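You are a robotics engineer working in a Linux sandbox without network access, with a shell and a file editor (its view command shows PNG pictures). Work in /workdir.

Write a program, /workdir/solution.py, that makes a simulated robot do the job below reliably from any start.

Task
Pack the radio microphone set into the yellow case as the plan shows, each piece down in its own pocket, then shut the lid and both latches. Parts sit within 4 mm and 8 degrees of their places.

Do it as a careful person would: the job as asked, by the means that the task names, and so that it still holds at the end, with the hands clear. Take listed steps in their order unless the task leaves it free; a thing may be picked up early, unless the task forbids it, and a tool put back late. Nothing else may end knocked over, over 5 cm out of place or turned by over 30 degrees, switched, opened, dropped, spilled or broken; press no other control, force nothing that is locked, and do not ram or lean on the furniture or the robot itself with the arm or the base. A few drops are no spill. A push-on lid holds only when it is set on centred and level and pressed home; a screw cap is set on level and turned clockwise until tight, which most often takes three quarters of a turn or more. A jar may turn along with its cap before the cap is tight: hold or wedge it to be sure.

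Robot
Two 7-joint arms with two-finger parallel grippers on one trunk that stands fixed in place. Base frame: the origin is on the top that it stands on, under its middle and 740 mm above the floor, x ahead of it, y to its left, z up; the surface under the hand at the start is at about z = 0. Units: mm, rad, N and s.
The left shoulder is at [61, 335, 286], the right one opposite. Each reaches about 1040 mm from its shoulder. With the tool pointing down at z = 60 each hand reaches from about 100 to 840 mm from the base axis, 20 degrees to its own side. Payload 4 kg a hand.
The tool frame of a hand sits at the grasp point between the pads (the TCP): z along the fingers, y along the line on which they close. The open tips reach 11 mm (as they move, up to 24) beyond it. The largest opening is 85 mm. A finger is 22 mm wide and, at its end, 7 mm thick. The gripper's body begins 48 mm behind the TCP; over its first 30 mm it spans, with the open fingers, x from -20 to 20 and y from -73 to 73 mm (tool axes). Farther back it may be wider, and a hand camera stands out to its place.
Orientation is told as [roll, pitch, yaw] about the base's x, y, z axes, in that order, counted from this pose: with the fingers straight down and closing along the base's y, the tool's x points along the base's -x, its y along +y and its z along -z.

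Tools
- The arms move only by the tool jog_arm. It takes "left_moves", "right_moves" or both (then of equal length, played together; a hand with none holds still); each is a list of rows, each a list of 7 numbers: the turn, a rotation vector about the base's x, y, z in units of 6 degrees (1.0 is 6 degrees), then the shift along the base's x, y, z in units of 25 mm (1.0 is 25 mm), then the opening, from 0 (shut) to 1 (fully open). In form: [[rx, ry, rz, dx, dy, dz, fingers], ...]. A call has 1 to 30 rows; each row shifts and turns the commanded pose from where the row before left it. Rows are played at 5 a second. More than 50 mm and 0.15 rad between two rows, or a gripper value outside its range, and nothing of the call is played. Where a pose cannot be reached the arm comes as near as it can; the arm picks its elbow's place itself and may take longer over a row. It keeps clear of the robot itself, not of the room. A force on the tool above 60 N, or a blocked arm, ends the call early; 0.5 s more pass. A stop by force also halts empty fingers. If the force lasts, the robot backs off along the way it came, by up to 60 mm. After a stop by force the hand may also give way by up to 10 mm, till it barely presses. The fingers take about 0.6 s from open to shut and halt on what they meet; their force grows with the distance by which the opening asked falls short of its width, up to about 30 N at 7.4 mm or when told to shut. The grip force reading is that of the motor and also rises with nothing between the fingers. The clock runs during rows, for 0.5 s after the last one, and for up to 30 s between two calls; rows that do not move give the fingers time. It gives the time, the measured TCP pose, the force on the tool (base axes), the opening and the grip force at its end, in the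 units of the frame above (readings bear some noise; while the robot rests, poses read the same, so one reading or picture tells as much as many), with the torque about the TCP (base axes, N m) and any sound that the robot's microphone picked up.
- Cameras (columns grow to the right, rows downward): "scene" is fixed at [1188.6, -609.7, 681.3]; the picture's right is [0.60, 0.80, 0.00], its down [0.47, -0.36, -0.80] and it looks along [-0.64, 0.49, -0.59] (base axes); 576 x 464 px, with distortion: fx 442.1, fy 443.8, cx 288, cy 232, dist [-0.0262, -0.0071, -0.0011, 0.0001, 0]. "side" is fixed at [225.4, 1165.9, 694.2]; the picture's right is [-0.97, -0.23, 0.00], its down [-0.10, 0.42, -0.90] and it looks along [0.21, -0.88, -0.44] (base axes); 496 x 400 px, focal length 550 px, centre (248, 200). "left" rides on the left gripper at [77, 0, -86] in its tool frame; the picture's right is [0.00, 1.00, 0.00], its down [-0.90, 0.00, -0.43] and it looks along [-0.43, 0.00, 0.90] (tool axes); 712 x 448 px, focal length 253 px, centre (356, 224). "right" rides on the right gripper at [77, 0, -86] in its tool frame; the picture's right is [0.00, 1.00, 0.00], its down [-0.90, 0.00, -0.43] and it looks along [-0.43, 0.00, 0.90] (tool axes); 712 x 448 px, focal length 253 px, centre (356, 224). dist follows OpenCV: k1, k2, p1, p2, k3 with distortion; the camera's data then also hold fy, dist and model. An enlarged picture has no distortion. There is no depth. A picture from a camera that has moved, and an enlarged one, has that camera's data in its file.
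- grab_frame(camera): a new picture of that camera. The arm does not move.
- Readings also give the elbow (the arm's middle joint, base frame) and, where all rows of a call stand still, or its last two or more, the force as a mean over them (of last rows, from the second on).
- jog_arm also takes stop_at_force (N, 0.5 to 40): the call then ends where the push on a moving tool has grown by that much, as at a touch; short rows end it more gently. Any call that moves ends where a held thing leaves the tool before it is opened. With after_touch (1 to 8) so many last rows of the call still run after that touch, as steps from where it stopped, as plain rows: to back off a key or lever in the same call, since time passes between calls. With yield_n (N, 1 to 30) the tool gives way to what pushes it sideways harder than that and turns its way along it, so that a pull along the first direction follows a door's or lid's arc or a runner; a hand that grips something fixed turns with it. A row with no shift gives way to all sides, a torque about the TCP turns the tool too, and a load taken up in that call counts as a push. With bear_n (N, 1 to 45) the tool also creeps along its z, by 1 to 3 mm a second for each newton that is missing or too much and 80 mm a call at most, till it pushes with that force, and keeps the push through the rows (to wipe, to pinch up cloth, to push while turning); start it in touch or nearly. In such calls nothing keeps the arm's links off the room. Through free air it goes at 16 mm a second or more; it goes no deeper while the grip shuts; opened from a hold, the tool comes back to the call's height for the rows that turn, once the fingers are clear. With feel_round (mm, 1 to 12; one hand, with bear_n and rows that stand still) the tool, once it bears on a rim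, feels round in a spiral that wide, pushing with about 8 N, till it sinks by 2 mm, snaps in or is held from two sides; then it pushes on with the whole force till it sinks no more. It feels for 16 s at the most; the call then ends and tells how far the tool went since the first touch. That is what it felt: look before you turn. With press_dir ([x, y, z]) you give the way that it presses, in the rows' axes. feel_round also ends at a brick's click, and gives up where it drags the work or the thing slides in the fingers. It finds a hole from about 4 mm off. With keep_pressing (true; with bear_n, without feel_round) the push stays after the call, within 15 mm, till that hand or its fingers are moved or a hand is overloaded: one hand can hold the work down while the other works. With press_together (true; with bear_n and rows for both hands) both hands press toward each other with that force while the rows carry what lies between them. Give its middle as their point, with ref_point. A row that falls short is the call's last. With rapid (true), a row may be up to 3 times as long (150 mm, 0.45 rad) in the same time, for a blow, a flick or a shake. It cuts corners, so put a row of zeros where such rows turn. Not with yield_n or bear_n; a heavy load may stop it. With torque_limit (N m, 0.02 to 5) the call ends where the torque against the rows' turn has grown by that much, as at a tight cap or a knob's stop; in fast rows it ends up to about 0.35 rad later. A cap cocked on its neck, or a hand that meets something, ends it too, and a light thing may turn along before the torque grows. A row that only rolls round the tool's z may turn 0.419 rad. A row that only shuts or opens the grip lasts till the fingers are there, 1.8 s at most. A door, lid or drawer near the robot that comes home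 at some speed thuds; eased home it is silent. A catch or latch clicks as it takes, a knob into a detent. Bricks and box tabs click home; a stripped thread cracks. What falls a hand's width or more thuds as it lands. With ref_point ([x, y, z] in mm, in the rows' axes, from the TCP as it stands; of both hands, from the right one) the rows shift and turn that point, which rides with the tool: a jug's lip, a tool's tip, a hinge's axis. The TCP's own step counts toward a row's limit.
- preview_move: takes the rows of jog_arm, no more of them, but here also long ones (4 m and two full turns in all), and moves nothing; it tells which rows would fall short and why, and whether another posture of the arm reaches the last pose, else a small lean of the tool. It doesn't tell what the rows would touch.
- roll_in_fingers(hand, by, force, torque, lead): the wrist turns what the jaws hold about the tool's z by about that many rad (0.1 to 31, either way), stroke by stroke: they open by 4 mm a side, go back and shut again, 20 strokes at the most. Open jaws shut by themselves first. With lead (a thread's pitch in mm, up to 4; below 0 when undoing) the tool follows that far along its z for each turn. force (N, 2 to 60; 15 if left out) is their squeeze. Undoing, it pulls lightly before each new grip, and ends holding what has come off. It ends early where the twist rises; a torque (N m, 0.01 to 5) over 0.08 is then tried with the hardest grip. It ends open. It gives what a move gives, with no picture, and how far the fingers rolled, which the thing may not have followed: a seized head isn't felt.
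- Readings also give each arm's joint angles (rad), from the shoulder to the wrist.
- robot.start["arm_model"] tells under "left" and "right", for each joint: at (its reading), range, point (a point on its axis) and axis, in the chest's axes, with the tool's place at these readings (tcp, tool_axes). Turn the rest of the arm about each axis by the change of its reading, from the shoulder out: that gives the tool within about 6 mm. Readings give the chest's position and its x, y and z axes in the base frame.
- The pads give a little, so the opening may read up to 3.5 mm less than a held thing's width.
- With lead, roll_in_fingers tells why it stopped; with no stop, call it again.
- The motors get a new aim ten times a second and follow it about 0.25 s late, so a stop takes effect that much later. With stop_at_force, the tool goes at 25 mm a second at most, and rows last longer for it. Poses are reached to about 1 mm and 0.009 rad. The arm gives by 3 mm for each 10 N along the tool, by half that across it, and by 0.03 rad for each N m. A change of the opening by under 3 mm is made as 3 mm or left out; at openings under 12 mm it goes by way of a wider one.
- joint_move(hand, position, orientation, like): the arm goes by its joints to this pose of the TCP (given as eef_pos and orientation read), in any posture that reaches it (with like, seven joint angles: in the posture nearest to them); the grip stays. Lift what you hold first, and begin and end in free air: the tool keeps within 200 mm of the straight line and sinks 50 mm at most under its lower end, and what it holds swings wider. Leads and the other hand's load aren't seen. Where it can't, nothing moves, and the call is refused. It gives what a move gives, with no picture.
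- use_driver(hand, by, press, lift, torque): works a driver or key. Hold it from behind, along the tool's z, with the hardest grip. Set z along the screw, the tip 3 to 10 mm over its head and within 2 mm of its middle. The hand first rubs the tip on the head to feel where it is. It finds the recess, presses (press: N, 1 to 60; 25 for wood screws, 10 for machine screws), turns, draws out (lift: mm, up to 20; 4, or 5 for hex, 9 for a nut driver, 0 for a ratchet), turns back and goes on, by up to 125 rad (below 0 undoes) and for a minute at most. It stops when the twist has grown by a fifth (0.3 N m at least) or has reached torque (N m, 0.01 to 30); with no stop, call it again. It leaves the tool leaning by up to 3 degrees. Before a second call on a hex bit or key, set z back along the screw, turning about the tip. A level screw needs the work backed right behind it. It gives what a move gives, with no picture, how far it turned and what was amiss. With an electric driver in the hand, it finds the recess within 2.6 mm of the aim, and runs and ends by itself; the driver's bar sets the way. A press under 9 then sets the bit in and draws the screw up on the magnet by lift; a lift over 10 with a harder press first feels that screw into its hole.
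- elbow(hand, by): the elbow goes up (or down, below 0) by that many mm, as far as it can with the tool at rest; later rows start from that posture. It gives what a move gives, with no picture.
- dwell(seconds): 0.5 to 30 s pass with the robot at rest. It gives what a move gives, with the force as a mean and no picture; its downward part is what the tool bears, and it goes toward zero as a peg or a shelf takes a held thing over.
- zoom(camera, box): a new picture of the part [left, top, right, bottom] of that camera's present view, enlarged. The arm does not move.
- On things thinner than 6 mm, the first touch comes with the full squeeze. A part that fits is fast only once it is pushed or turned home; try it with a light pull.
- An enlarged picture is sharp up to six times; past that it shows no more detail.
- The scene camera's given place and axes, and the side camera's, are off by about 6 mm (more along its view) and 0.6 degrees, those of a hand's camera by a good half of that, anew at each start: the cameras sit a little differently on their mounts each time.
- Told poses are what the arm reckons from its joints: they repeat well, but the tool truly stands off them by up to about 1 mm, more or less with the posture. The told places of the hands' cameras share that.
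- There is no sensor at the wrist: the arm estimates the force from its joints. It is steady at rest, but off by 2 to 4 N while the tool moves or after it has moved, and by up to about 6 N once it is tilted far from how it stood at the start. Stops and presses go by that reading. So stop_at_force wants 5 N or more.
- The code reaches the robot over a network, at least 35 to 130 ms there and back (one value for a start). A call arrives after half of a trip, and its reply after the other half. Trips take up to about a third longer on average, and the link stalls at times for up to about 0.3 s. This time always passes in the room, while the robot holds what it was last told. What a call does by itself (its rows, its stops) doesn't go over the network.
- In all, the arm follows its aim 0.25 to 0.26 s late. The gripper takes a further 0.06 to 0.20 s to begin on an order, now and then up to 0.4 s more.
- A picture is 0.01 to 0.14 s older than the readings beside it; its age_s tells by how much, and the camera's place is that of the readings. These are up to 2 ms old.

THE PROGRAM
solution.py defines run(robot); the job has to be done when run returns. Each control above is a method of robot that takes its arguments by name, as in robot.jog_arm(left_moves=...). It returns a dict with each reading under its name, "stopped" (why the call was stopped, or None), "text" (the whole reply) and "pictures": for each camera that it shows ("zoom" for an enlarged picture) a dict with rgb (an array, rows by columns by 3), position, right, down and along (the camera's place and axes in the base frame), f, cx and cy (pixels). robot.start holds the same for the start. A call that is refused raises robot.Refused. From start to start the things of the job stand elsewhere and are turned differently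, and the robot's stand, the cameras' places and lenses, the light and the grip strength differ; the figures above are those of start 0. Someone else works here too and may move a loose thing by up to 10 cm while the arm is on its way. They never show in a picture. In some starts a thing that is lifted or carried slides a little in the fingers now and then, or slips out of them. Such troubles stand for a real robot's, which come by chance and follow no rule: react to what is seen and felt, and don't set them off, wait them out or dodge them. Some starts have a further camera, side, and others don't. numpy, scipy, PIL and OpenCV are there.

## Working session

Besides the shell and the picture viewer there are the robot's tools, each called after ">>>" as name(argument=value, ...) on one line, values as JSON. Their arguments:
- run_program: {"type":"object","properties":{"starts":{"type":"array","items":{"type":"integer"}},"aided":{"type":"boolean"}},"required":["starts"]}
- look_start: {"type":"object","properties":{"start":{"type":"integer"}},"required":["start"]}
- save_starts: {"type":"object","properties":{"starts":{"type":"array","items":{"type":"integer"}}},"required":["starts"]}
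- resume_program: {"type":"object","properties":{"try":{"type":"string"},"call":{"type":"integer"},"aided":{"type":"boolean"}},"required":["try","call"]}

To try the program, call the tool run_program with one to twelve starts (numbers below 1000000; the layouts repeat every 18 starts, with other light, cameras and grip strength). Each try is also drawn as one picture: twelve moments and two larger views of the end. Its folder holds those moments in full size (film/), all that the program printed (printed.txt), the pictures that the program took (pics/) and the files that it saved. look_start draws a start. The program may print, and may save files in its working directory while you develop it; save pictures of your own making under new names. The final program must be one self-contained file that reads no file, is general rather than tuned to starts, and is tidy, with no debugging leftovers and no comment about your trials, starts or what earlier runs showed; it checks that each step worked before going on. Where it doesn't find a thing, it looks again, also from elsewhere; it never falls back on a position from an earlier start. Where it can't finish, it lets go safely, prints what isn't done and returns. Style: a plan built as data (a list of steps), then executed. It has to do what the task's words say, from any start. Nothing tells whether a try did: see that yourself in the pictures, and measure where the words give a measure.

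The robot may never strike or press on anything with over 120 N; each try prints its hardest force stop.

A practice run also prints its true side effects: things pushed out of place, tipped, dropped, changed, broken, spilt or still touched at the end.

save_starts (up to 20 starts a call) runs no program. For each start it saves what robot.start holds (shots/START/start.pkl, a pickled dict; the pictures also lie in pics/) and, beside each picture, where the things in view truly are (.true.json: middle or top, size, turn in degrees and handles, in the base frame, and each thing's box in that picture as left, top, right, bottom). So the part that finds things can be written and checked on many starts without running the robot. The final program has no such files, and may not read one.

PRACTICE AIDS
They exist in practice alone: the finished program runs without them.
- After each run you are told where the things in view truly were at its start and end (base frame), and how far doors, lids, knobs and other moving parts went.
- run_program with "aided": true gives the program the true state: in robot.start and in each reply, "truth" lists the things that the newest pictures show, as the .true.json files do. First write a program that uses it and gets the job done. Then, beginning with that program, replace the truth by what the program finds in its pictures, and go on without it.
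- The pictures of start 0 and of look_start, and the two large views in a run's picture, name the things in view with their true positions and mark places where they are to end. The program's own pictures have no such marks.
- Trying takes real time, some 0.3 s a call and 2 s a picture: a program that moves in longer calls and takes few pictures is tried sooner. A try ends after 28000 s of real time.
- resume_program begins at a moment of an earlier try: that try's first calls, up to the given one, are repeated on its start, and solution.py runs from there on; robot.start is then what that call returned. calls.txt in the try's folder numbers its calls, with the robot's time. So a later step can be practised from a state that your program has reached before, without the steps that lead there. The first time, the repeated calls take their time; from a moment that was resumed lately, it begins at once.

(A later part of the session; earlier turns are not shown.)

```bash
cd /workdir && cat src/h_hand.py src/g_finding.py
```

```text
# ---------------------------------------------------------------- the hands

ROW_SHIFT, ROW_TURN, MOST_ROWS = 46.0, 0.14, 30
TOUCH = 8.0     # the growth of force that counts as a touch


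class Setback(Exception):
    """Something did not go as it should; the step can be tried anew."""


def attempt(name, action, *arguments):
    """Whether an action went through; tells of the setback if not."""
    try:
        action(*arguments)
    except Setback as setback:
        print(f"{name}: {setback}")
        return False
    return True


def eased(a, b, stride):
    """Poses from a to b, one for each row, that start and end slowly."""
    turned = Rotation.from_euler("xyz", [a[3:], (a[3:] + b[3:]) / 2])
    swing = max(np.linalg.norm(b[3:] - a[3:]), 2 * (turned[1] * turned[0].inv()).magnitude())
    count = int(np.ceil(max(1.5 * np.linalg.norm(b[:3] - a[:3]) / stride, 1.7 * swing / ROW_TURN, 1)))
    share = np.arange(1, count + 1) / count
    return a + np.outer(share ** 2 * (3 - 2 * share), b - a)


class Hand:
    """One arm with its gripper and camera; aim is the commanded pose, pose the measured one."""

    def __init__(self, robot, side):
        self.robot, self.side = robot, side
        self.arm = Arm(side, robot.start)
        self.aim = np.zeros(6)
        self.read(robot.start)
        self.aim, self.grip, self.mount = self.pose, FULL_OPENING, Frame()
        self.load = self.grasp = self.held = None   # the piece in the fingers, how it was taken, and its frame in the tool's
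        self.first_picture = self.picture(robot.start["pictures"][side])
        self.lens = self.tool.inverse() @ self.first_picture.told
        self.field = cv2.erode(self.first_picture.open_view(), np.ones((31, 31), np.uint8))
        self.park = np.r_[self.arm.shoulder + (200, 270 * np.sign(self.arm.shoulder[1]), 100), 0, 0, 0]
        self.park[5] = wrap(self.arm.bearing(self.park) + np.pi)
        self.parked = self.arm.solids(self.arm.posture(self.park), FULL_OPENING)

    @property
    def idle(self):
        return np.linalg.norm(self.aim[:3] - self.park[:3]) < 15

    def read(self, reply):
        side = self.side
        self.tool = Frame.of_tool(np.r_[reply[f"{side}_eef_pos"], reply[f"{side}_orientation"]])
        self.pose = self.tool.tool_pose(self.aim[5])
        self.joints = np.array(reply[f"{side}_joint angles"])
        self.opening, self.squeeze = reply[f"{side}_opening"], reply[f"{side}_gripper_force"]
        self.force = np.array(reply[f"{side}_contact_force"])
        self.stopped, self.heard = reply.get("stopped"), str(reply.get("heard"))

    def moves(self, poses):
        """The rows that lead from the aim through poses."""
        path = np.r_[self.aim[None], poses]
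        turns = Rotation.from_euler("xyz", path[:, 3:])
        rows = np.c_[(turns[1:] * turns[:-1].inv()).as_rotvec() / np.radians(6), np.diff(path[:, :3], axis=0) / 25,
                     np.full(len(poses), self.grip / FULL_OPENING)]
        return {f"{self.side}_moves": rows.tolist()}

    def can(self, poses):
        """Whether the robot itself sees no hindrance along legs through poses; True if the way is too long to ask about."""
        try:
            return "fall short" not in self.robot.preview_move(**self.moves(between([self.aim, *poses], 1000, 0.7)[1:]))["text"]
        except self.robot.Refused:
            return True

    def play(self, poses, **options):
        """Runs one row for each pose; False if the robot stopped on the way."""
        for first in range(0, len(poses), MOST_ROWS):
            part = np.array(poses[first:first + MOST_ROWS])
            reply = self.robot.jog_arm(**self.moves(part), **options)
            self.aim = part[-1]
            self.read(reply)
            if self.stopped:
                self.aim = self.pose
                return False
        return True

    def near(self, pose):
        """The pose with the yaw that lies nearest to the hand's."""
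        return np.r_[pose[:5], self.aim[5] + wrap(pose[5] - self.aim[5])]

    def off(self, pose):
        """How far the tool stands from a pose, counting a turn as it shows 100 mm away."""
        return np.linalg.norm((self.pose - pose) * (1, 1, 1, 100, 100, 100))

    def rest(self):
        """Lets the arm come to rest."""
        self.read(self.robot.dwell(seconds=0.5))

    def go(self, *poses, stride=ROW_SHIFT):
        """Moves through free air along straight legs, and comes to rest."""
        legs = [eased(a, b, stride) for a, b in zip((self.aim, *poses), poses) if np.abs(b - a).max() > 1e-6]
        if legs and not self.play(np.concatenate(legs)):
            raise Setback(f"the {self.side} hand was stopped ({self.stopped})")
        self.rest()
        short, self.aim = self.off(self.aim), self.pose
        if short > 5:
            raise Setback(f"the {self.side} hand fell short")

    def back_off(self, pose):
        """Moves away from what the hand touched; its aim may have sunk under the load, and the parting may stop it."""
        for _ in range(3):
            self.play(eased(self.aim, pose, 25))
            self.rest()
            self.aim = self.pose
            if self.off(pose) < 5:
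                return
        raise Setback(f"the {self.side} hand cannot back off")

    def feel(self, pose, stride=5.0):
        """Moves slowly toward a pose till the hand touches something; gives how far short it ended."""
        if self.play(between([self.aim, pose], stride)[1:], stop_at_force=TOUCH):
            self.rest()
        return np.linalg.norm(self.pose[:3] - pose[:3])

    def bear(self, force, **options):
        """Pushes down on what the hand touches."""
        self.play([self.aim] * 5, bear_n=force, press_dir=[0, 0, -1], **options)
        self.aim = self.pose

    def fingers(self, opening):
        self.grip = float(np.clip(opening, 0, FULL_OPENING))
        self.play([self.aim])
        self.rest()

    def jump(self, pose):
        """Goes to a pose by the joints, into the posture with the elbow on top; False if it cannot."""
        like = self.arm.posture(pose)
        try:
            reply = self.robot.joint_move(hand=self.side, position=pose[:3].tolist(), orientation=wrap(pose[3:]).tolist(),
                                          like=like.tolist())
        except self.robot.Refused:
            return False
        self.aim = pose
        self.read(reply)
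        self.aim = self.pose
        return self.off(pose) < 10 and np.abs(self.joints - like).max() < 0.8

    def eye(self, pose):
        return Frame.of_tool(pose) @ self.lens @ self.mount

    def picture(self, shot):
        return Picture(shot, self.mount, self.tool, self.opening)

    def look(self, centre=None, radius=0.0):
        """A new picture; given a ball, one that is enlarged to show it."""
        wide = self.first_picture
        if centre is not None:
            corners = np.array(list(itertools.product((-1, 1), repeat=3))) * (radius, radius, 0.4 * radius)
            pixels = wide.pixels(self.eye(self.pose).local(centre) + corners)
            half = wide.size / 2 * np.clip((np.ptp(pixels, axis=0) / wide.size).max(), 1 / 6, 1)
            if half[0] < 0.4 * wide.size[0]:
                middle = np.clip((pixels.min(0) + pixels.max(0)) / 2, half, wide.size - half)
                box = np.r_[middle - half, middle + half].tolist()
                return self.picture(self.robot.zoom(camera=self.side, box=box)["pictures"]["zoom"])
        return self.picture(self.robot.grab_frame(camera=self.side)["pictures"][self.side])

    def shares(self, pose, points, facing, near, blockers):
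        """How well (0 to 1) the camera shows each point from a pose; it shows best from within near."""
        eye = self.eye(pose)
        seen = eye.local(points)
        shares = (seen[:, 2] > 60) * sample(self.field, self.first_picture.pixels(seen))
        shares *= np.clip(near / np.linalg.norm(seen, axis=1), 0, 1) ** 2 * np.clip((unit(eye.origin - points) @ facing - 0.5) / 0.3, 0, 1)
        shares[shares > 0] *= ~blockers.hide(eye.origin, points[shares > 0])
        return shares
# ---------------------------------------------------------------- finding things in pictures

Match = namedtuple("Match", "score frame shown")
SURE, LIKELY, FAINT = 0.5, 0.35, 0.3    # scores of a match: believed, worth a closer look, and enough where it is expected
LEGIBLE = 0.45                          # the score of a print that is believed


def hints(picture, tint, known=()):
    """Points over the table where the picture shows, outside known solids, a patch that could be a piece; bright ones first."""
    light, view = picture.channel("light"), picture.open_view().copy()
    for solid in known:
        corners = picture.camera.local(solid.frame(lattice(*np.outer(solid.half + 2, (-1, 1)))))
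        if corners[:, 2].min() > 10:
            cv2.fillConvexPoly(view, cv2.convexHull(picture.pixels(corners).astype(np.int32)), 0)
    if tint == "pale":
        grey = picture.colours().min(2) > 0.7 * picture.colours().max(2)
        masks = [grey & (light > level) for level in np.arange(0, -1.2, -0.08)]
    else:
        masks = [picture.channel(tint) > 0.35]
    points = []
    for mask in masks:
        mask = cv2.morphologyEx((mask * view).astype(np.uint8), cv2.MORPH_CLOSE, np.ones((3, 3), np.uint8))
        count, labels, stats, centres = cv2.connectedComponentsWithStats(mask)
        for index in range(1, count):
            point = picture.on_level(centres[index], 55 if tint == "pale" else 30)[0]
            scale, (width, height, area) = picture.scale(point), stats[index, 2:]
            if area < max(130 * scale ** 2, 14, 0.2 * width * height) or max(width, height) > 220 * scale:
                continue
            if tint == "pale":
                gap = cv2.distanceTransform((labels != index).astype(np.uint8), cv2.DIST_L2, 3)
                if np.median(light[gap == 0]) - np.percentile(light[(gap > 2) & (gap < 4 + 18 * scale)], 88) < 0.1:
                    continue
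            if unit(picture.camera.origin - point)[2] > 0.45 and all(np.linalg.norm(point - other) > 14 for other in points):
                points.append(point)
    return points


def judge(picture, edges, frame, blockers):
    """How well the picture shows a thing at a frame, and what share of its edges is in view."""
    listed = edges(frame.local(picture.camera.origin))
    count = sum(len(points) for _, points, _, _ in traced(picture, listed, picture.camera.inverse() @ frame, blockers))
    return Match(search([picture], edges, [frame], 0, 1.0, blockers)[0][0], frame, count / sum(len(edge.points) for edge in listed))


def settle(pictures, kind, frame, blockers, spread=(4, 4, 0, 0, 0, 0.12)):
    """A piece's frame fitted to pictures; spread is along and about the base's axes."""
    edges = piece_edges(kind)

    def moved(change):
        return Frame(frame.origin + change[:3], spin(change[3:]) @ frame.axes)

    def sight(picture):
        camera = picture.camera.inverse()
        return Sight(picture, edges, lambda change: camera @ moved(change), blockers)

    found = moved(fit([sight(picture) for picture in pictures], np.maximum(spread, 1e-6)).change)
    scores, _, shown = zip(*(judge(picture, edges, found, blockers) for picture in pictures))
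    return Match(np.mean(scores), found, np.mean(shown))


def standing(kind, point, yaw):
    return Frame.flat(*point[:2], yaw) @ rests(kind)[0][0]


def match(picture, kind, near, reach, blockers):
    """The best match for a piece of this kind that stands on the table near a point."""
    span = 360 if kind.form == "mic" else 180 if kind.text else 1
    frames = [standing(kind, near, yaw) for yaw in np.radians(np.arange(0, span, min(12.0, 800 / kind.size[0])))]
    found = search([picture], piece_edges(kind), frames, reach, max(3.0, reach / 6, 2 / picture.scale(near)), blockers)
    return max((settle([picture], kind, frame, blockers) for _, frame in found[:4]), key=lambda option: option.score)


def match_fallen(pictures, kind, near, known):
    """The best match, in pictures from several sides, for a piece that lies near a point in whatever way."""
    edges, blockers, skin = piece_edges(kind), Solids(known), Piece(kind, Frame()).skin()
    to_floor = (POCKET_FLOOR - FOAM_TOP) * UP
    firm = Solids(solid._replace(frame=solid.frame.shifted(to_floor)) if solid.name == "foam" else solid for solid in known)
    dice = np.random.default_rng(0)

    def merit(score, frame, tolerance):
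        """A score, less for sinking into other things."""
        return score + 0.04 * min(firm.clearance(frame(skin[:, :3])[None], skin[:, 3])[0] + tolerance, 0)

    attitudes = [turn(yaw=yaw) @ rest.axes for rest, _ in rests(kind) for yaw in np.radians(range(0, 360, 12))]
    attitudes += list(Rotation.random(300 if kind.form == "round" else 900, 0).as_matrix())
    frames = [Frame(near, axes) for axes in attitudes]
    for step, reach in ((7, 28), (4, 12), (2.5, 5)):
        found = sorted(search(pictures, edges, frames, reach, step, blockers, reach), key=lambda pair: -merit(*pair, step + 2))
        frames = [Frame(frame.origin, spin(dice.normal(0, size * step, 3)) @ frame.axes) for _, frame in found[:30] for size in np.linspace(0, 0.025, 8)]
    options = [settle(pictures, kind, frame, blockers, (3, 3, 3, 0.08, 0.08, 0.08)) for _, frame in found[:10]]
    return max((option._replace(score=merit(option.score, option.frame, 4)) for option in options), key=lambda option: option.score)


def ink(image):
    """The print in a picture of a label, cropped and at a standard size, with mean 0 and norm 1."""
    rows, columns = (np.flatnonzero(np.sort(image, axis=axis).take(-2, axis=axis) > 0.45 * image.max()) for axis in (1, 0))
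    if min(len(rows), len(columns)) < 4:
        return np.zeros((16, 64))
    image = cv2.resize(image[rows[0]:rows[-1] + 1, columns[0]:columns[-1] + 1], (64, 16), interpolation=cv2.INTER_AREA)
    image = cv2.GaussianBlur(image, (0, 0), 1.3)
    return (image - image.mean()) / max(np.linalg.norm(image - image.mean()), 1e-6)


def read_label(picture, kind, frame):
    """How well a piece's print matches as the frame stands, and turned half round."""
    length, width = np.subtract(kind.label or (58, 20), 2.5)
    x, y = np.meshgrid(np.arange(-length / 2, length / 2, 0.25), np.arange(width / 2, -width / 2, -0.25))
    face = sample(picture.colours(), picture.project(frame(np.dstack([x, y, np.full_like(x, kind.size[2] / 2)])))).max(2)
    seen = ink(np.maximum(np.percentile(face, 75) - face, 0))
    sheet = Image.new("L", (400, 80))
    ImageDraw.Draw(sheet).text((10, 5), kind.text, 255, ImageFont.load_default(48), stroke_width=1)
    printed = ink(np.asarray(sheet, np.float32))
    return (seen * printed).sum(), (seen[::-1, ::-1] * printed).sum()


def oriented(pictures, kind, frame):
    """Of the frames that give a piece the same outline, the one that its print, or the lack of it, tells."""
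    def legibility(option):
        facing = [picture for picture in pictures if unit(option.local(picture.camera.origin))[2] > 0.35]
        return max((read_label(picture, kind, option)[0] for picture in facing), default=LEGIBLE)

    if kind.form == "mic":
        return Frame(frame.origin, turn(pitch=-np.arcsin(frame.axes[2, 0]), yaw=frame.yaw))
    if not kind.text:
        return frame
    twins = lattice([0], range(0, 360, 6)) if kind.form == "round" else lattice([0, 180], [0, 180])
    return max((frame @ Frame(axes=turn(roll, 0, yaw)) for roll, yaw in np.radians(twins)), key=legibility)


def see_held(picture, kind, gripped):
    """How a piece lies in the fingers, as a match in the tool's frame; it may have slid or swung from where it was gripped."""
    edges, camera, tool = piece_edges(kind), picture.camera.inverse(), picture.tool
    down = unit(-tool.axes[2] * (1, 0, 1))
    axes = np.c_[np.cross((0, 1, 0), down), (0, 1, 0), down]
    squash = min(picture.opening / kind.size[1], 1) if kind is WINDSHIELD else 1
    pivot = np.array([0, 0, tip_reach(picture.opening) - 8])

    def fitted(slide, swing):
        def moved(change):
            return nudge(np.r_[pivot + axes @ (change[:3] + slide * UP), change[3:6] + (0, swing, 0)]) @ gripped.shifted(-pivot)

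        def seen(change):
            return tool @ Frame(axes=np.diag([1, squash + change[6], 1])) @ moved(change)

        sight = Sight(picture, edges, lambda change: camera @ seen(change), None)
        change = fit([sight], (1.3, 0.8, 2.5, 0.008, 0.015, 0.008, 0.06)).change
        found = judge(picture, edges, seen(change), None)._replace(frame=moved(change))
        return found.score - 0.012 * np.linalg.norm(found.frame.origin - gripped.origin) - 0.1 * bool(swing), found

    options = [fitted(slide, 0) for slide in range(0, 21, 5)]
    if kind is not WINDSHIELD and max(found.score for _, found in options) < SURE:
        options += [fitted(slide, swing) for slide in (0, 6, 12) for swing in np.radians(range(-50, 51, 4))]
    return max(options, key=lambda option: option[0])[1]


def match_plan(picture, around, reach):
    """The best match for the plan's board: by its colours, and by how much of its drawing then fits."""
    score, board = locate([picture], board_marks(), around, reach)
    board, found = refine(picture, sheet_edges, board, (10, 10, 0, 0, 0, 0.05), reaches=(12, 8, 5, 3))
    return Match(min(score, 0.8 * found.support), board, 1.0)


def latch_angle(picture, case, x):
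    """(score, angle) at which a picture best shows a latch: by its outline, with none of the case's yellow inside."""
    shifts, top = np.outer(np.arange(-4, 5), case.axes[:, 0]), lattice((-10, 0, 10), range(-24, 3, 2), [60])

    def score(frame):
        return shift_scores(picture, latch_edges, frame, shifts, 1.5).max() - sample(picture.channel("yellow"), picture.project(frame(top))).mean()

    return max((score(case @ latch_frame(x, angle)), angle) for angle in np.radians(range(-3, 74)))


def calibrate(case, pictures):
    """The case's frame, each camera's true seat and the fit, from each hand's pictures of the empty case."""
    edges = open_case_edges(POCKETS)
    spread, sights = [8, 8, 0.03] + [3, 3, 4, 0.005, 0.005, 0.005] * len(pictures), []

    def sight(picture, mount, stray):
        def place(change):
            camera = picture.told.shifted(change[stray:stray + 3]) @ nudge(change[mount:mount + 6])
            return camera.inverse() @ case @ Frame.flat(*change[:3])
        return Sight(picture, edges, place, None)

    for index, own in enumerate(pictures):
        for picture in own:
            sights.append(sight(picture, 3 + 6 * index, len(spread)))
            spread += [0.5, 0.5, 0.5]
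    found = fit(sights, spread, (10, 7, 5, 3, 2, 1.2, 1))
    mounts = [nudge(found.change[3 + 6 * index:9 + 6 * index]) for index in range(len(pictures))]
    return case @ Frame.flat(*found.change[:3]), mounts, found
```

```bash
cd /workdir && cat src/k_closing.py src/b_things.py
```

```text
# ---------------------------------------------------------------- lid and latches

TAB_WIDTH, LATCH_WIDTH = 70.0, 36.0
LID_TOP = RIM + LID_DEPTH
LID_RESTS = (LID_OPEN, *np.radians([76, 66, 0]))    # where the lid stays by itself
LATCH_SHUT, LATCH_RAISED, LATCH_IN_REACH = np.radians([7, 15, 26])
HOLD_DOWN, MOST_PUSH = 35.0, 47.0
HOLD_OPENING = 42.0
PUSH_LEANS = (0, 0.2, -0.2, 0.4, -0.4)


class Closer(Mover):
    """Works the lid and the latches."""

    def over_case(self, points, side, lean):
        """The poses at points of the case frame with the fingers closing along the hinge, leaning about their tips."""
        frame = self.scene.case.frame
        angles = lean, 0, frame.yaw + side * np.pi / 2
        back = tip_reach(0) * (Frame.of_tool(np.r_[0, 0, 0, angles]).axes[:, 2] + UP)
        return [np.r_[frame(point) - back, angles] for point in points]

    def approaches(self, hand, points, opening, other_arm, touched, leans=(0,)):
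        """Each way for a hand through some points: the poses that lead to the first, those at them all, and the joints at the end."""
        solids = self.scene.solids() + other_arm
        room = Space(hand.arm, [solid for solid in solids if solid.name != touched])
        for lean, side in itertools.product(leans, (1, -1)):
            path = np.array(self.over_case(points, side, lean))
            if Space(hand.arm, other_arm).gaps(path, hand_spheres(opening)).min() < 15 or room.arm_gaps(path)[0].min() < LINK_GAP:
                continue
            route = Space(hand.arm, solids).route(hand.joints, hand.aim, path[0], hand_spheres(max(opening, hand.opening)))
            if route:
                path[:, 5] = route.poses[-1][5]
                joints = room.trace(route.joints, path)
                if joints is not None and self.cleared(hand, [*route.poses, *path[1::len(path) // 6 + 1], path[-1]]):
                    yield route.poses, path, joints

    def reach(self, points, opening, touched):
        """Takes whichever hand can follow some points to the first of them; gives the hand and its poses."""
        for hand in sorted(self.hands, key=lambda hand: hand.idle):
            for way_in, path, _ in self.approaches(hand, points, opening, self.other(hand).parked, touched):
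                hand.grip = opening
                hand.go(*way_in)
                return hand, path
        raise Setback(f"no hand gets to the {touched}")

    def swing_lid(self, angle):
        """Pinches the lid's tab and leads the lid round to an angle, easing it home if that is 0."""
        case = self.scene.case
        points = [lid_frame(a)((0, -269.6, 26)) + 7 * UP for a in np.linspace(case.lid, angle, int(abs(angle - case.lid) / 0.06) + 2)]
        hand, (above, *arc, _) = self.reach([points[0] + 45 * UP, *points, points[-1] + 45 * UP], FULL_OPENING, "lid")
        touched = hand.feel(arc[0]) > 4
        if not touched:
            hand.fingers(TAB_WIDTH - 6)
        if touched or abs(hand.opening - TAB_WIDTH) > 3:
            hand.fingers(FULL_OPENING)
            hand.back_off(above)
            raise Setback("the fingers missed the lid's tab")
        through = hand.play(arc[1:] if angle else arc[1:-2])
        if through and not angle:
            hand.rest()
            through = hand.feel(arc[-1], stride=2.0) < 14
        _, y, z = case.frame.local(hand.pose[:3])
        case.lid = angle if through else np.arctan2(z - RIM - 7, 125 - y) - np.arctan2(26, 269.6)
        hand.fingers(FULL_OPENING)
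        hand.back_off(shifted(hand.aim, 45 * UP))
        if not through:
            raise Setback("the lid did not go all the way")

    def see_shut_case(self):
        case = self.scene.case
        points = case.frame(oblong(0, 0, LID_TOP + 8, 330, 250))
        hand, _ = self.visit(points, np.ones(4), (300, 380), 400)
        picture = hand.look()
        frames = [case.frame @ Frame.flat(0, 0, yaw) for yaw in np.radians(np.arange(-6, 7, 2))]
        frame = search([picture], shut_case_edges, frames, 24, 4)[0][1]
        frame, found = refine(picture, shut_case_edges, frame, (4, 4, 0, 0, 0, 0.03))
        if found.support < 0.75:
            raise Setback("the case does not look shut")
        case.frame = frame

    def shut_lid(self):
        if self.scene.case.lid > 0:
            self.swing_lid(0)
        self.see_shut_case()

    def see_latch(self, x):
        """Sees at what angle a latch stands."""
        case = self.scene.case
        points, facing = case.frame([(x, -165, 90), (x, -200, 70)]), case.frame.axes @ unit(np.array([0, -0.3, 1]))
        hand, _ = self.visit(points, np.ones(2), (200, 260), 260, facing=facing,
                             suits=lambda pose: unit(self.hands[0].eye(pose).origin - points[0]) @ facing > 0.93)
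        score, angle = latch_angle(hand.look(case.frame((x, -160, 60)), 70), case.frame, x)
        if score < LIKELY:
            raise Setback("the latch is not in sight")
        case.latches[x] = np.clip(angle, 0, LATCH_OPEN)
        if angle > LATCH_SHUT:
            case.clicked.discard(x)

    def raise_latch(self, x):
        """Pinches an open latch and turns it up to the lid's ledge."""
        case = self.scene.case
        points = [latch_frame(x, a)((0, -17, 54)) + 12 * UP for a in np.linspace(case.latches[x], LATCH_RAISED, 10)]
        hand, (above, *arc) = self.reach([np.r_[points[0][:2], 160], *points], LATCH_WIDTH + 20, "latch")
        hand.go(shifted(arc[0], 45 * UP))
        through = hand.feel(arc[0]) < 4
        if through:
            hand.fingers(LATCH_WIDTH - 6)
            through = abs(hand.opening - LATCH_WIDTH) < 3 and hand.play(arc[1:])
        hand.fingers(LATCH_WIDTH + 20)
        hand.back_off(np.r_[hand.aim[:2], above[2:]])
        if not through:
            raise Setback("the fingers missed the latch")

    def share_latch(self, x):
        """A way for one hand to bear on the lid, and one for the other to push a latch meanwhile."""
        height = LID_TOP + tip_reach(HOLD_OPENING)
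        push = [(x, y, z) for y, z in ((-200, 160), (-200, 78), (-180, 78), (-165, 78))]
        for (along, back), holder in itertools.product(itertools.product((0.7 * x, 0.3 * x, -0.3 * x, -x), (40, 90, 0)), self.hands[::-1]):
            pusher = self.other(holder)
            press = [(along, back, height + z) for z in (40, 12, -8)]
            for hold in self.approaches(holder, press, HOLD_OPENING, pusher.parked, "lid"):
                for way in self.approaches(pusher, push, 0.0, holder.arm.solids(hold[2], HOLD_OPENING), "latch", PUSH_LEANS):
                    return holder, hold, pusher, way
        raise Setback("the hands do not both get to the case")

    def push_home(self, pusher, touch):
        """Pushes a latch in small steps till it clicks; False if the force grows too much or the fingers ride up first."""
        unloaded, inward = pusher.force, self.scene.case.frame.axes[:, 1]
        pusher.play(eased(pusher.aim, touch, 8))
        for _ in range(20):
            if "click" in pusher.heard or (unloaded - pusher.force) @ inward > MOST_PUSH or pusher.pose[2] > touch[2] + 9:
                break
            pusher.play(np.linspace(pusher.aim, shifted(pusher.aim, 3 * inward), 3)[1:])
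        return "click" in pusher.heard

    def press_latch(self, x):
        """One hand bears on the lid so that the case stays put; the other presses a raised latch till it clicks."""
        self.withdraw()
        holder, (holder_in, (clear, low, deep), _), pusher, (pusher_in, (above, back, touch, _), _) = self.share_latch(x)
        holder.grip, pusher.grip = HOLD_OPENING, 0.0
        holder.go(*holder_in)
        holder.go(low, stride=15)
        pusher.go(*pusher_in)
        clicked = False
        if pusher.feel(back) < 4 and 2 < holder.feel(deep) < 14:
            holder.bear(HOLD_DOWN, keep_pressing=True)
            clicked = self.push_home(pusher, touch)
        pusher.back_off(np.r_[back[:2], pusher.pose[2], back[3:]])
        holder.back_off(clear)
        pusher.go(above, stride=25)
        self.park(pusher)
        if not clicked:
            raise Setback("the latch did not click")
        self.scene.case.clicked.add(x)

    def shut_latch(self, x):
        """Shuts a latch, unless it has clicked and is still seen to be home."""
        case = self.scene.case
        self.see_shut_case()
        self.see_latch(x)
        if case.latches[x] > LATCH_IN_REACH:
            self.raise_latch(x)
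            self.see_latch(x)
        if x not in case.clicked and case.latches[x] <= LATCH_IN_REACH:
            self.press_latch(x)
            self.see_latch(x)
        if x not in case.clicked:
            raise Setback("the latch stands open")
# ---------------------------------------------------------------- the set, the case, the plan and the stand
# Case frame: origin on the table under the case's middle, x along the hinge, -y toward the latches.
# Piece frame: origin in the piece's middle, z up and x along its print (a microphone's head at +x).

FOAM_TOP, POCKET_FLOOR, CHANNEL_FLOOR, RIM = 46.0, 26.0, 39.0, 62.0
LID_OPEN, LATCH_OPEN = np.radians(100), np.radians(70)
LID_DEPTH = 48.0
SHEET_LEAN = np.radians(60.5)
MIC_RADIUS = 15.0
MIC_ROLLS = np.radians([15, -15])     # its twelve-sided body lies still in the channel only when rolled onto a flat

Kind = namedtuple("Kind", "name form size tint bevel label text")
RECEIVER = Kind("receiver", "box", (140, 42, 64), "pale", 3.0, (60, 16), "RECEIVER")
ADAPTER = Kind("mains adapter", "box", (70, 36, 56), "pale", 3.0, None, "12 V")
RED_PACK = Kind("red belt pack", "box", (58, 22, 66), "red", 2.6, (46.4, 13.6), "PACK 1")
BLUE_PACK = Kind("blue belt pack", "box", (58, 22, 66), "blue", 2.6, (46.4, 13.6), "PACK 2")
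CELL = Kind("spare cell", "box", (36, 20, 58), "green", 2.4, (28.8, 12.4), "3.7 V")
TIN = Kind("lapel tin", "round", (42, 42, 52), "gold", 0.0, (28.5, 14), "LAPEL")
WINDSHIELD = Kind("windshield", "round", (42, 42, 60), "orange", 0.0, None, None)
RED_MIC = Kind("red microphone", "mic", (202, 48, 42), "red", 0.0, None, None)
BLUE_MIC = Kind("blue microphone", "mic", (202, 48, 42), "blue", 0.0, None, None)
THE_SET = [RED_MIC, BLUE_MIC, RED_PACK, BLUE_PACK, CELL, CELL, WINDSHIELD, WINDSHIELD, RECEIVER, ADAPTER, TIN]

Pocket = namedtuple("Pocket", "name kinds x y yaw")
POCKETS = [
    Pocket("rear microphone pocket", (RED_MIC, BLUE_MIC), -41.1, -30.2, np.pi),
    Pocket("front microphone pocket", (BLUE_MIC, RED_MIC), 41.1, -84.2, 0.0),
    Pocket("right windshield pocket", (WINDSHIELD,), 118.2, -30.2, 0.0),
    Pocket("left windshield pocket", (WINDSHIELD,), -118.2, -84.2, 0.0),
    Pocket("adapter pocket", (ADAPTER,), 46.1, 76.0, 0.0),
    Pocket("tin pocket", (TIN,), 120.3, 76.0, 0.0),
    Pocket("receiver pocket", (RECEIVER,), -75.2, 76.0, 0.0),
    Pocket("outer cell pocket", (CELL,), 108.3, 22.0, 0.0),
    Pocket("inner cell pocket", (CELL,), 42.1, 22.0, 0.0),
    Pocket("outer belt pack pocket", (RED_PACK, BLUE_PACK), -112.2, 22.0, 0.0),
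    Pocket("inner belt pack pocket", (BLUE_PACK, RED_PACK), -34.1, 22.0, 0.0),
]


def seat(pocket):
    """Where a piece sits in its pocket, in the case frame."""
    kind = pocket.kinds[0]
    height = CHANNEL_FLOOR + MIC_RADIUS - 0.5 if kind.form == "mic" else POCKET_FLOOR + kind.size[2] / 2
    return Frame.flat(pocket.x, pocket.y, pocket.yaw, height)


def rests(kind):
    """Each way in which a piece can rest on the table: its frame there, and the quarter turns that stand it up."""
    length, width, height = kind.size
    if kind.form == "mic":
        return [(Frame((0, 0, 19), turn(pitch=-0.039)), 0)]
    ways = [(height, 0, 0, 0), (length, 0, 90, 1), (length, 0, -90, 1), (height, 180, 0, 2)]
    ways += [(width, roll, 0, 1 if length <= WIDEST_GRIP else 2) for roll in (90, -90) if kind.form == "box"]
    return [(Frame((0, 0, tall / 2), turn(*np.radians([roll, pitch]))), turns) for tall, roll, pitch, turns in ways]


class Piece:
    def __init__(self, kind, frame):
        self.kind, self.frame = kind, frame
        self.pocket = self.seat = None

    @property
    def turns(self):
        """The quarter turns that stand it up; 3 if it lies on other things."""
        lean, height = np.arccos(np.clip(self.frame.axes[2, 2], -1, 1)), self.frame.origin[2]
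        return next((turns for frame, turns in rests(self.kind)
                     if abs(np.arccos(frame.axes[2, 2]) - lean) < 0.1 and abs(frame.origin[2] - height) < 4), 3)

    def solids(self):
        name, half = self.kind.name, np.array(self.kind.size) / 2
        if self.kind.form == "mic":
            return [rod(name, *self.frame([(x0, 0, 0), (x1, 0, 0)]), radius)
                    for x0, x1, radius in ((-101, 49, MIC_RADIUS), (49, 61, 24), (61, 101, 20))]
        return [block(name, self.frame, -half, half, self.kind.form == "round")]

    def skin(self):
        """Small spheres spread over the piece, in its own frame."""
        spheres = []
        for solid in Piece(self.kind, Frame()).solids():
            grid = np.array(list(itertools.product(*(np.linspace(-1, 1, int(half // 12) + 2) for half in solid.half))))
            if solid.round:
                grid[:, :2] /= np.maximum(np.linalg.norm(grid[:, :2], axis=1, keepdims=True), 1)
            spheres.append(np.c_[solid.frame(grid * (solid.half - 3)), np.full(len(grid), 3.0)])
        return np.concatenate(spheres)


def lid_frame(angle):
    return Frame((0, 125, RIM), turn(roll=-angle))


def latch_frame(x, angle):
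    return Frame((x, -131, 22), turn(roll=angle))


class Case:
    def __init__(self, frame):
        self.frame = frame
        self.lid = LID_OPEN
        self.latches = {100.0: LATCH_OPEN, -100.0: LATCH_OPEN}
        self.clicked = set()    # the latches that were heard to take

    def holds(self, points):
        """Which points lie over the tray."""
        return (np.abs(self.frame.local(points)[..., :2]) < (165, 125)).all(-1)

    def solids(self):
        base, lid = self.frame, self.frame @ lid_frame(self.lid)
        out = [block("foam", base, (-165, -125, 0), (165, 125, FOAM_TOP - 2)),
               block("lid", lid, (-168, -253, 33), (168, 0, LID_DEPTH + 4)),
               block("lid", lid, (-125, -257, 0), (125, -250, 16)),
               block("tab", lid, (-35, -278, 22), (35, -250, 30))]
        for x0, y0, x1, y1 in ((-165, -125, 165, -118), (-165, 118, 165, 125), (-165, -125, -158, 125), (158, -125, 165, 125)):
            out.append(block("wall", base, (x0, y0, 0), (x1, y1, RIM)))
            out.append(block("lid", lid, (x0, y0 - 125, 0), (x1, y1 - 125, LID_DEPTH)))
        for x, angle in self.latches.items():
            out.append(block("latch", base @ latch_frame(x, angle), (-18, -25, 0), (18, 3, 60)))
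            out.append(block("ribs", base, (x - 28, -137, 0), (x + 28, -125, RIM)))
        return out


def sheet_frame(board):
    """The plan's sheet: origin in the middle of its lower edge, y up its face."""
    return board @ Frame((0, -96.5, 0), turn(roll=SHEET_LEAN))


def on_sheet(points):
    """Where the plan draws points of the case, in the board's frame."""
    return sheet_frame(Frame())(np.asarray(points, float) * (1.09, 0.92, 0) + (0, 150, 0))


def board_solids(board):
    return [block("plan", sheet_frame(board), (-213, 0, -12), (213, 303, 3)),
            block("plan", board, (-213, -20, 0), (213, 100, 130)),
            block("plan", board, (-213, 30, 0), (213, 70, 240))]


TABLE = block("table", Frame(), (-2000, -2000, -100), (2000, 2000, 0))
MAST = [rod("mast", (-10, 0, 0), (-10, 0, 120), 50),
        block("mast", Frame(), (-112, -27, 98), (82, 27, 122)),
        rod("mast", (0, 0, 120), (-170, 0, 900), 24)]


class Scene:
    """What is known of the things on the table."""

    def __init__(self):
        self.case = self.board = None
        self.pieces = []

    def solids(self, without=None):
        out = [TABLE, *MAST]
        out += self.case.solids() if self.case else []
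        out += board_solids(self.board) if self.board else []
        for piece in self.pieces:
            if piece.pocket:
                piece.frame = self.case.frame @ piece.seat
            if piece is not without:
                out += piece.solids()
        return out
```

```bash
cd /workdir && cat dev/debug.py dev/brief.sh dev/drops.py dev/p1.py dev/sub.py dev/fake.py
```

```text
# ================= development wrapper
import pickle as _pk, time as _time, traceback as _tb, functools as _ft
_N={'radio receiver':RECEIVER,'mains adapter':ADAPTER,'lapel tin':TIN,'red belt pack':RED_PACK,'blue belt pack':BLUE_PACK,'spare cell':CELL,'windshield':WINDSHIELD,'red vocal microphone':RED_MIC,'blue vocal microphone':BLUE_MIC}
class _D: last=None; text=''; reply={}; cmd={}; pics=[]; truth=[]; t=0; calls=0; job=None; stack=[]
_LOG=open('log.txt','w'); _MV=open('moves.txt','w')
def _log(*a): print(f'[{_D.calls} {_D.t:.0f}s]',*a,flush=True,file=_LOG)
class _R:
    def __init__(s,r): s.r=r; s.start=r.start; s.Refused=r.Refused; _D.truth=r.start.get('truth') or []
    def __getattr__(s,n):
        f=getattr(s.r,n)
        def g(**k):
            try: d=f(**k)
            except s.r.Refused as e: _log('REFUSED',n,e); raise
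            _D.text=d.get('text','').replace('\n',' '); _D.reply=d
            _D.calls+=1; _D.t=d.get('time_s',_D.t)
            if d.get('truth') and n in('grab_frame','zoom'): _D.truth=d['truth']
            if d.get('stopped') and 'as much as was asked' not in d['stopped']: _log('  STOP',n,d['stopped'][:200])
            if d.get('heard'): _log('  HEARD',d['heard'])
            for sd in('left','right'):
                if sd+'_eef_pos' not in d: continue
                rows=k.get(sd+'_moves'); m=np.array(d[sd+'_eef_pos'])
                if rows is not None and sd in _D.cmd: _D.cmd[sd]=_D.cmd[sd]+25*np.array(rows)[:,3:6].sum(0)
                if rows is not None or k.get('hand')==sd: print(_D.calls,f'{_D.t:.1f}',n,sd,len(rows or []),'pos',m,'err',(m-_D.cmd.get(sd,m)).round(1),'open',d[sd+'_opening'],'F',d[sd+'_contact_force'],{a:b for a,b in k.items() if 'moves' not in a and n=='jog_arm'},d.get('stopped'),_D.stack[-1:],file=_MV,flush=True)
                if sd not in _D.cmd or (d.get('stopped') and rows is not None) or k.get('hand')==sd: _D.cmd[sd]=m
            return d
        return g
_look=Hand.look
def _look2(self,*a,**k):
    p=_look(self,*a,**k)
    _D.pics.append(dict(jpg=cv2.imencode('.png',p.rgb)[1],position=p.told.origin,right=p.told.axes[:,0],down=p.told.axes[:,1],along=p.told.axes[:,2],f=p.focal[0],cx=p.centre[0]+.5,cy=p.centre[1]+.5,tcp=p.tool.origin,R=p.tool.axes,opening=p.opening,cam=self.side,truth=_D.truth,tag=_D.stack[-1] if _D.stack else '',call=_D.calls,mount=(self.mount.origin,self.mount.axes),state=_state()))
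    p.index=len(_D.pics)-1
    return p
Hand.look=_look2
def _state():
    j=_D.job
    if not j: return None
    s=j.scene; F=lambda f: None if f is None else (f.origin,f.axes)
    return dict(case=F(s.case and s.case.frame),lid=s.case and s.case.lid,board=F(s.board),pieces=[(p.kind.name,F(p.frame),POCKETS.index(p.pocket) if p.pocket else None,F(p.seat)) for p in s.pieces],mounts=[F(h.mount) for h in j.hands],joints=[h.joints for h in j.hands],aims=[h.aim for h in j.hands],spots=list(j.spots))
def _vs(kind,frame):
    c=[t for t in _D.truth if _N.get(t['name']) is kind]
    if not c or frame is None: return ''
    t=min(c,key=lambda t:np.linalg.norm(frame.origin-t['centre']))
    return f"err {(frame.origin-t['centre']).round(1)} {np.degrees(wrap(frame.yaw-np.radians(t['yaw']))):.1f} tilt {t.get('tilt')}"
def _case(f):
    t=[t for t in _D.truth if t['name']=='yellow case']
    return f"case {f.origin[:2].round(1)} {np.degrees(f.yaw):.2f}"+(f" err {(f.origin-t[0]['centre'])[:2].round(1)} {np.degrees(wrap(f.yaw-np.radians(t[0]['yaw']))):.1f}" if t else '')
def _watch(owner,name,show=None,quiet=False):
    get=(lambda:owner[name]) if isinstance(owner,dict) else (lambda:getattr(owner,name))
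    try: f=get()
    except (KeyError,AttributeError): return
    def g(*a,**k):
        if a and isinstance(a[0],Workplace): _D.job=a[0]
        _D.stack.append(name); t0=_time.process_time()
        try: r=f(*a,**k)
        except Setback as e:
            if not getattr(e,'told',0): _log(name,'SETBACK',e); e.told=1
            raise
        finally: _D.stack.pop()
        m=show(r,*a,**k) if show else ''
        if m is not None and not quiet: _log(name,m,f'cpu {_time.process_time()-t0:.1f}' if _time.process_time()-t0>1.5 else '')
        return r
    owner.__setitem__(name,g) if isinstance(owner,dict) else setattr(owner,name,g)
_G=globals()
exec(open('/workdir/dev/watches.py').read())
_run=run
def run(robot):
    try:
        if 'arm_model' in robot.start: _pk.dump(robot.start,open('start.pkl','wb'))
        _run(_R(robot))
    except Exception: print(_tb.format_exc())
    finally: _pk.dump(_D.pics,open('pics.pkl','wb')); _log('END cpu',round(_time.process_time()),'pics',len(_D.pics))

def _restore(robot,run,index):
    import os
    d=_pk.load(open(f'/workdir/runs/{run}/pics.pkl','rb'))[index]; st=d['state']
    p=f'/workdir/runs/{run}/start.pkl'; robot.start=_pk.load(open(p if os.path.exists(p) else f"/workdir/shots/{run.split('start')[1]}/start.pkl",'rb')); _pk.dump(robot.start,open('start.pkl','wb'))
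    j=Job(robot); _D.job=j; r=robot.dwell(seconds=.5); _D.calls=d['call']+1; s=j.scene
    s.case=Case(Frame(*st['case'])); s.case.lid=st['lid']; s.board=Frame(*st['board'])
    for n,f,pk,se in st['pieces']:
        p=Piece(next(k for k in THE_SET if k.name==n),Frame(*f)); s.pieces.append(p)
        if pk is not None: p.pocket=POCKETS[pk]; p.seat=Frame(*se)
    j.spots=[np.array(t['centre'])*(1,1,0) for t in robot.start.get('truth') or [] if t['name'] in _N] if 'spots' not in st else st['spots']
    for h,m,a in zip(j.hands,st['mounts'],st['aims']): h.mount=Frame(*m); h.aim=a; h.read(r); h.aim=h.pose; h.grip=h.opening if h.opening<84 else 85.
    return j
#!/bin/bash
# brief.sh RUN : the notable lines of a log
for d in /workdir/runs/$1*; do echo "== $d"; grep -E "SETBACK|STOP|HEARD|REFUSED|False|NONE|END|calibrate |swing|latch|withdraw|shut|hunt|DROP|FALLEN|GONE|BEAR|CANNOT|make_room|stage|PAT" $d/log.txt | cut -c1-${2:-170}; done
_ins=Mover.insert; _done=set(); _dice=None
def _insert(self,hand,target,pocket):
    global _dice
    if _dice is None: _dice=np.random.default_rng(int(abs(self.scene.case.frame.origin[0])*10))
    if pocket not in _done and _dice.random()<.8:
        _done.add(pocket); case=self.scene.case.frame
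        for _ in range(8):
            xy=np.clip(np.array([pocket.x,pocket.y])+_dice.normal(0,35,2)+(0,-25),(-170,-135),(170,80))
            pose=over(self.placing(hand,target),hand.load.kind,target); pose=pose+np.r_[case((*xy,0))[:2]-target.frame.origin[:2],0,0,0,_dice.normal(0,.6)]
            if attempt('inject',self.travel,hand,pose):
                g=hand.grip; hand.fingers(min(hand.grasp.width+22,85)); hand.play([hand.aim]*2); hand.rest()
                hand.play(eased(hand.aim,shifted(hand.aim,40*UP),20)); hand.fingers(g)
                _log('DROP',hand.load.kind.name,xy.round()); raise Setback('injected')
    _done.add(pocket)
    return _ins(self,hand,target,pocket)
Mover.insert=_insert
from vis import *
import types
ims=[];names=[]
def restore(j,d):
    st=d['state']; s=j.scene; s.pieces=[]; s.case=Case(Frame(*st['case'])); s.board=Frame(*st['board']); s.case.lid=st['lid']
    for n,f,pk,se in st['pieces']:
        p=Piece(next(k for k in THE_SET if k.name==n),Frame(*f)); s.pieces.append(p)
        if pk is not None: p.pocket=POCKETS[pk]; p.seat=Frame(*se)
    for h,q,m,a in zip(j.hands,st['joints'],st['mounts'],st['aims']): h.joints=q; h.mount=Frame(*m); h.aim=h.pose=a
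    j.spots=st.get('spots',[])
    return j.hands[d['cam']=='right']
def job(run): return Job(types.SimpleNamespace(start=pickle.load(open(f'/workdir/runs/{run}/start.pkl','rb'))))
if __name__=='__main__':
  for run in sys.argv[1:]:
    D=pics(run); j=job(run)
    for i,d in enumerate(D):
        if d['tag']!='survey' or len(d['state']['pieces'])<9 or i<30: continue
        h=restore(j,d); P=mpic(d)
        for kind in set(j.missing()):
            if kind.tint not in('pale','gold'): continue
            T=[t for t in d['truth'] if globals().get(NAMES.get(t['name'],'')) is kind]
            alike = [solid for piece in j.scene.pieces if kind.tint in ("pale", piece.kind.tint) for solid in piece.solids()]
            if kind is TIN: alike += [solid for solid in j.scene.case.solids() if solid.name != "foam"]
            pts=hints(P,kind.tint,alike+board_solids(j.scene.board)); im=P.rgb.copy()
            for k,q in enumerate(pts): u=P.project(q).astype(int); cv2.putText(im,str(k),tuple(u),0,.8,(255,0,255),2); cv2.circle(im,tuple(u),3,(255,0,255),-1)
            for t in T: cv2.circle(im,tuple(P.project(np.array(t['centre'])).astype(int)),9,(0,255,0),2)
            ims.append(im); names.append(f'{run[-2:]} {i} {kind.name}')
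    del D
  print(len(ims)); mont(ims[:12],'/workdir/out/m.png',3,.75,names[:12])
def sub(path,*pairs):
    path='/workdir/'+path; s=open(path).read()
    for a,b in pairs:
        assert a in s,(path,a); s=s.replace(a,b)
    open(path,'w').write(s)
def cut(path,a,b,new):
    path='/workdir/'+path; s=open(path).read(); i=s.index(a); j=s.index(b,i) if b else len(s)
    open(path,'w').write(s[:i]+new+s[j:])
# offline run of the planning with a kinematic robot and perfect sight
import sys; sys.path.insert(0,'/workdir/dev')
from lib import *
import time
globals().update(load())
from t2 import scene_of
class Fake:
    Refused=KeyError
    def __init__(s,start):
        s.start=start; s.arms={n:Arm(n,start) for n in('left','right')}; s.q={}; s.pose={}; s.open={n:85. for n in s.arms}; s.width={n:0 for n in s.arms}; s.t=0
    def reply(s,**k):
        d={}
        for n in s.arms: d.update({n+'_eef_pos':s.pose[n][:3],n+'_orientation':s.pose[n][3:],n+'_joint angles':s.q[n],n+'_opening':max(s.open[n],s.width[n]),n+'_contact_force':[0,0,0],n+'_gripper_force':5})
        return {**d,**k}
    def preview_move(s,**k): return {'text':''}
    def dwell(s,seconds): s.t+=seconds+.5; return s.reply()
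    def joint_move(s,hand,position,orientation,like): s.q[hand]=np.array(like); s.pose[hand]=np.r_[position,orientation]; s.t+=3; return s.reply()
    def jog_arm(s,**k):
        n='left' if 'left_moves' in k else 'right'; a=s.arms[n]; f=Frame.of_tool(s.pose[n])
        for r in np.array(k[n+'_moves']):
            assert np.linalg.norm(r[3:6])<=2 and np.linalg.norm(r[:3])*np.radians(6)<=.15,r
            for i in range(3):
                f=Frame(f.origin+r[3:6]*25/3,spin(r[:3]*np.radians(6)/3)@f.axes)
                for _ in range(2): s.q[n]=s.q[n]+a.correction(s.q[n],f.origin,f.axes)[0]
            s.open[n]=r[6]*85; s.t+=.2
        s.t+=.7; s.pose[n]=f.tool_pose(); return s.reply(heard='click')
def job_for(s,jitter=None,say=True):
    start=pickle.load(open(f'/workdir/shots/{s%18}/start.pkl','rb')); r=Fake(start); j=Job(r); j.scene=G['Scene'](); sc=scene_of(truth(s))
    j.scene.case=Case(Frame(sc.case.frame.origin,sc.case.frame.axes)); j.scene.board=Frame(sc.board.origin,sc.board.axes)
    j.scene.pieces=[Piece(next(k for k in THE_SET if k.name==p.kind.name),Frame(p.frame.origin,p.frame.axes)) for p in sc.pieces]
    j.spots=[p.frame.origin*(1,1,0) for p in j.scene.pieces]; j.notes=[]
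    for h in j.hands: r.q[h.side]=h.arm.posture(h.park); r.pose[h.side]=h.park
    for h in j.hands: h.aim=h.park; h.read(r.reply())
    j.review=lambda h,p:None; j.follow_case=lambda *a:True; j.sits=j.pat=lambda *a:True; j.lose=lambda p:None; j.see_shut_case=lambda:None; j.survey=lambda:None
    def wl(h): h.load.frame=h.tool@h.held
    j.watch_load=wl
    for h in j.hands:
        h.look=lambda *a:None
        def fingers(o,h=h,f=h.fingers):
            r.width[h.side]=j.next_width if o<h.opening-1 else 0; f(o)
        h.fingers=fingers
        def feel(p,h=h,f=h.feel,**k):
            if h.grip==HOLD_OPENING and j.scene.case.lid==0: f(shifted(p,8*UP)); return 8
            return f(p,**k)
        h.feel=feel
    def wrap_(name,pre):
        f=getattr(j,name)
        def g(*a,**k): pre(*a,**k); return f(*a,**k)
        setattr(j,name,g)
    def tk(t,route):
        j.next_width=t.grasp.width; p=taking(t.piece,t.grasp)
        j.notes.append(f"{t.piece.kind.name[-4:]}:{t.hand.side[0]}{np.degrees(p[4]):.0f}{'F' if t.target.cost==9 else ''}{'T' if t.grasp.twist else ''}{'W' if t.grasp.width>t.piece.kind.size[1] else ''}"+(f'/{t.piece.turns}' if t.piece.turns else ''))
    wrap_('take',tk); wrap_('set_down',lambda h,t:j.notes.append('(stage)'))
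    wrap_('swing_lid',lambda a:(setattr(j,'next_width',70),j.notes.append(f'LID{np.degrees(a):.0f}')))
    wrap_('raise_latch',lambda a:setattr(j,'next_width',36))
    f=j.share_latch
    def sl(x):
        o=f(x); j.notes.append(f'hold {o[0].side[0]}{j.scene.case.frame.local(o[1][1][0][:3])[:2].round()}'); return o
    j.share_latch=sl
    return j
def play(j,steps=None):
    for st in steps or [st for st in make_plan(j)[5:] if st.name!='check the pockets']:
        if not carry_out(j,st._replace(tries=2)) and st.needed: return False
    return True
if __name__=='__main__':
    for s in eval(sys.argv[1]):
        t0=time.time(); j=job_for(s); ok=play(j); print(s,ok,' '.join(j.notes),f'{j.robot.t:.0f}s cpu {time.time()-t0:.0f}',flush=True)
```

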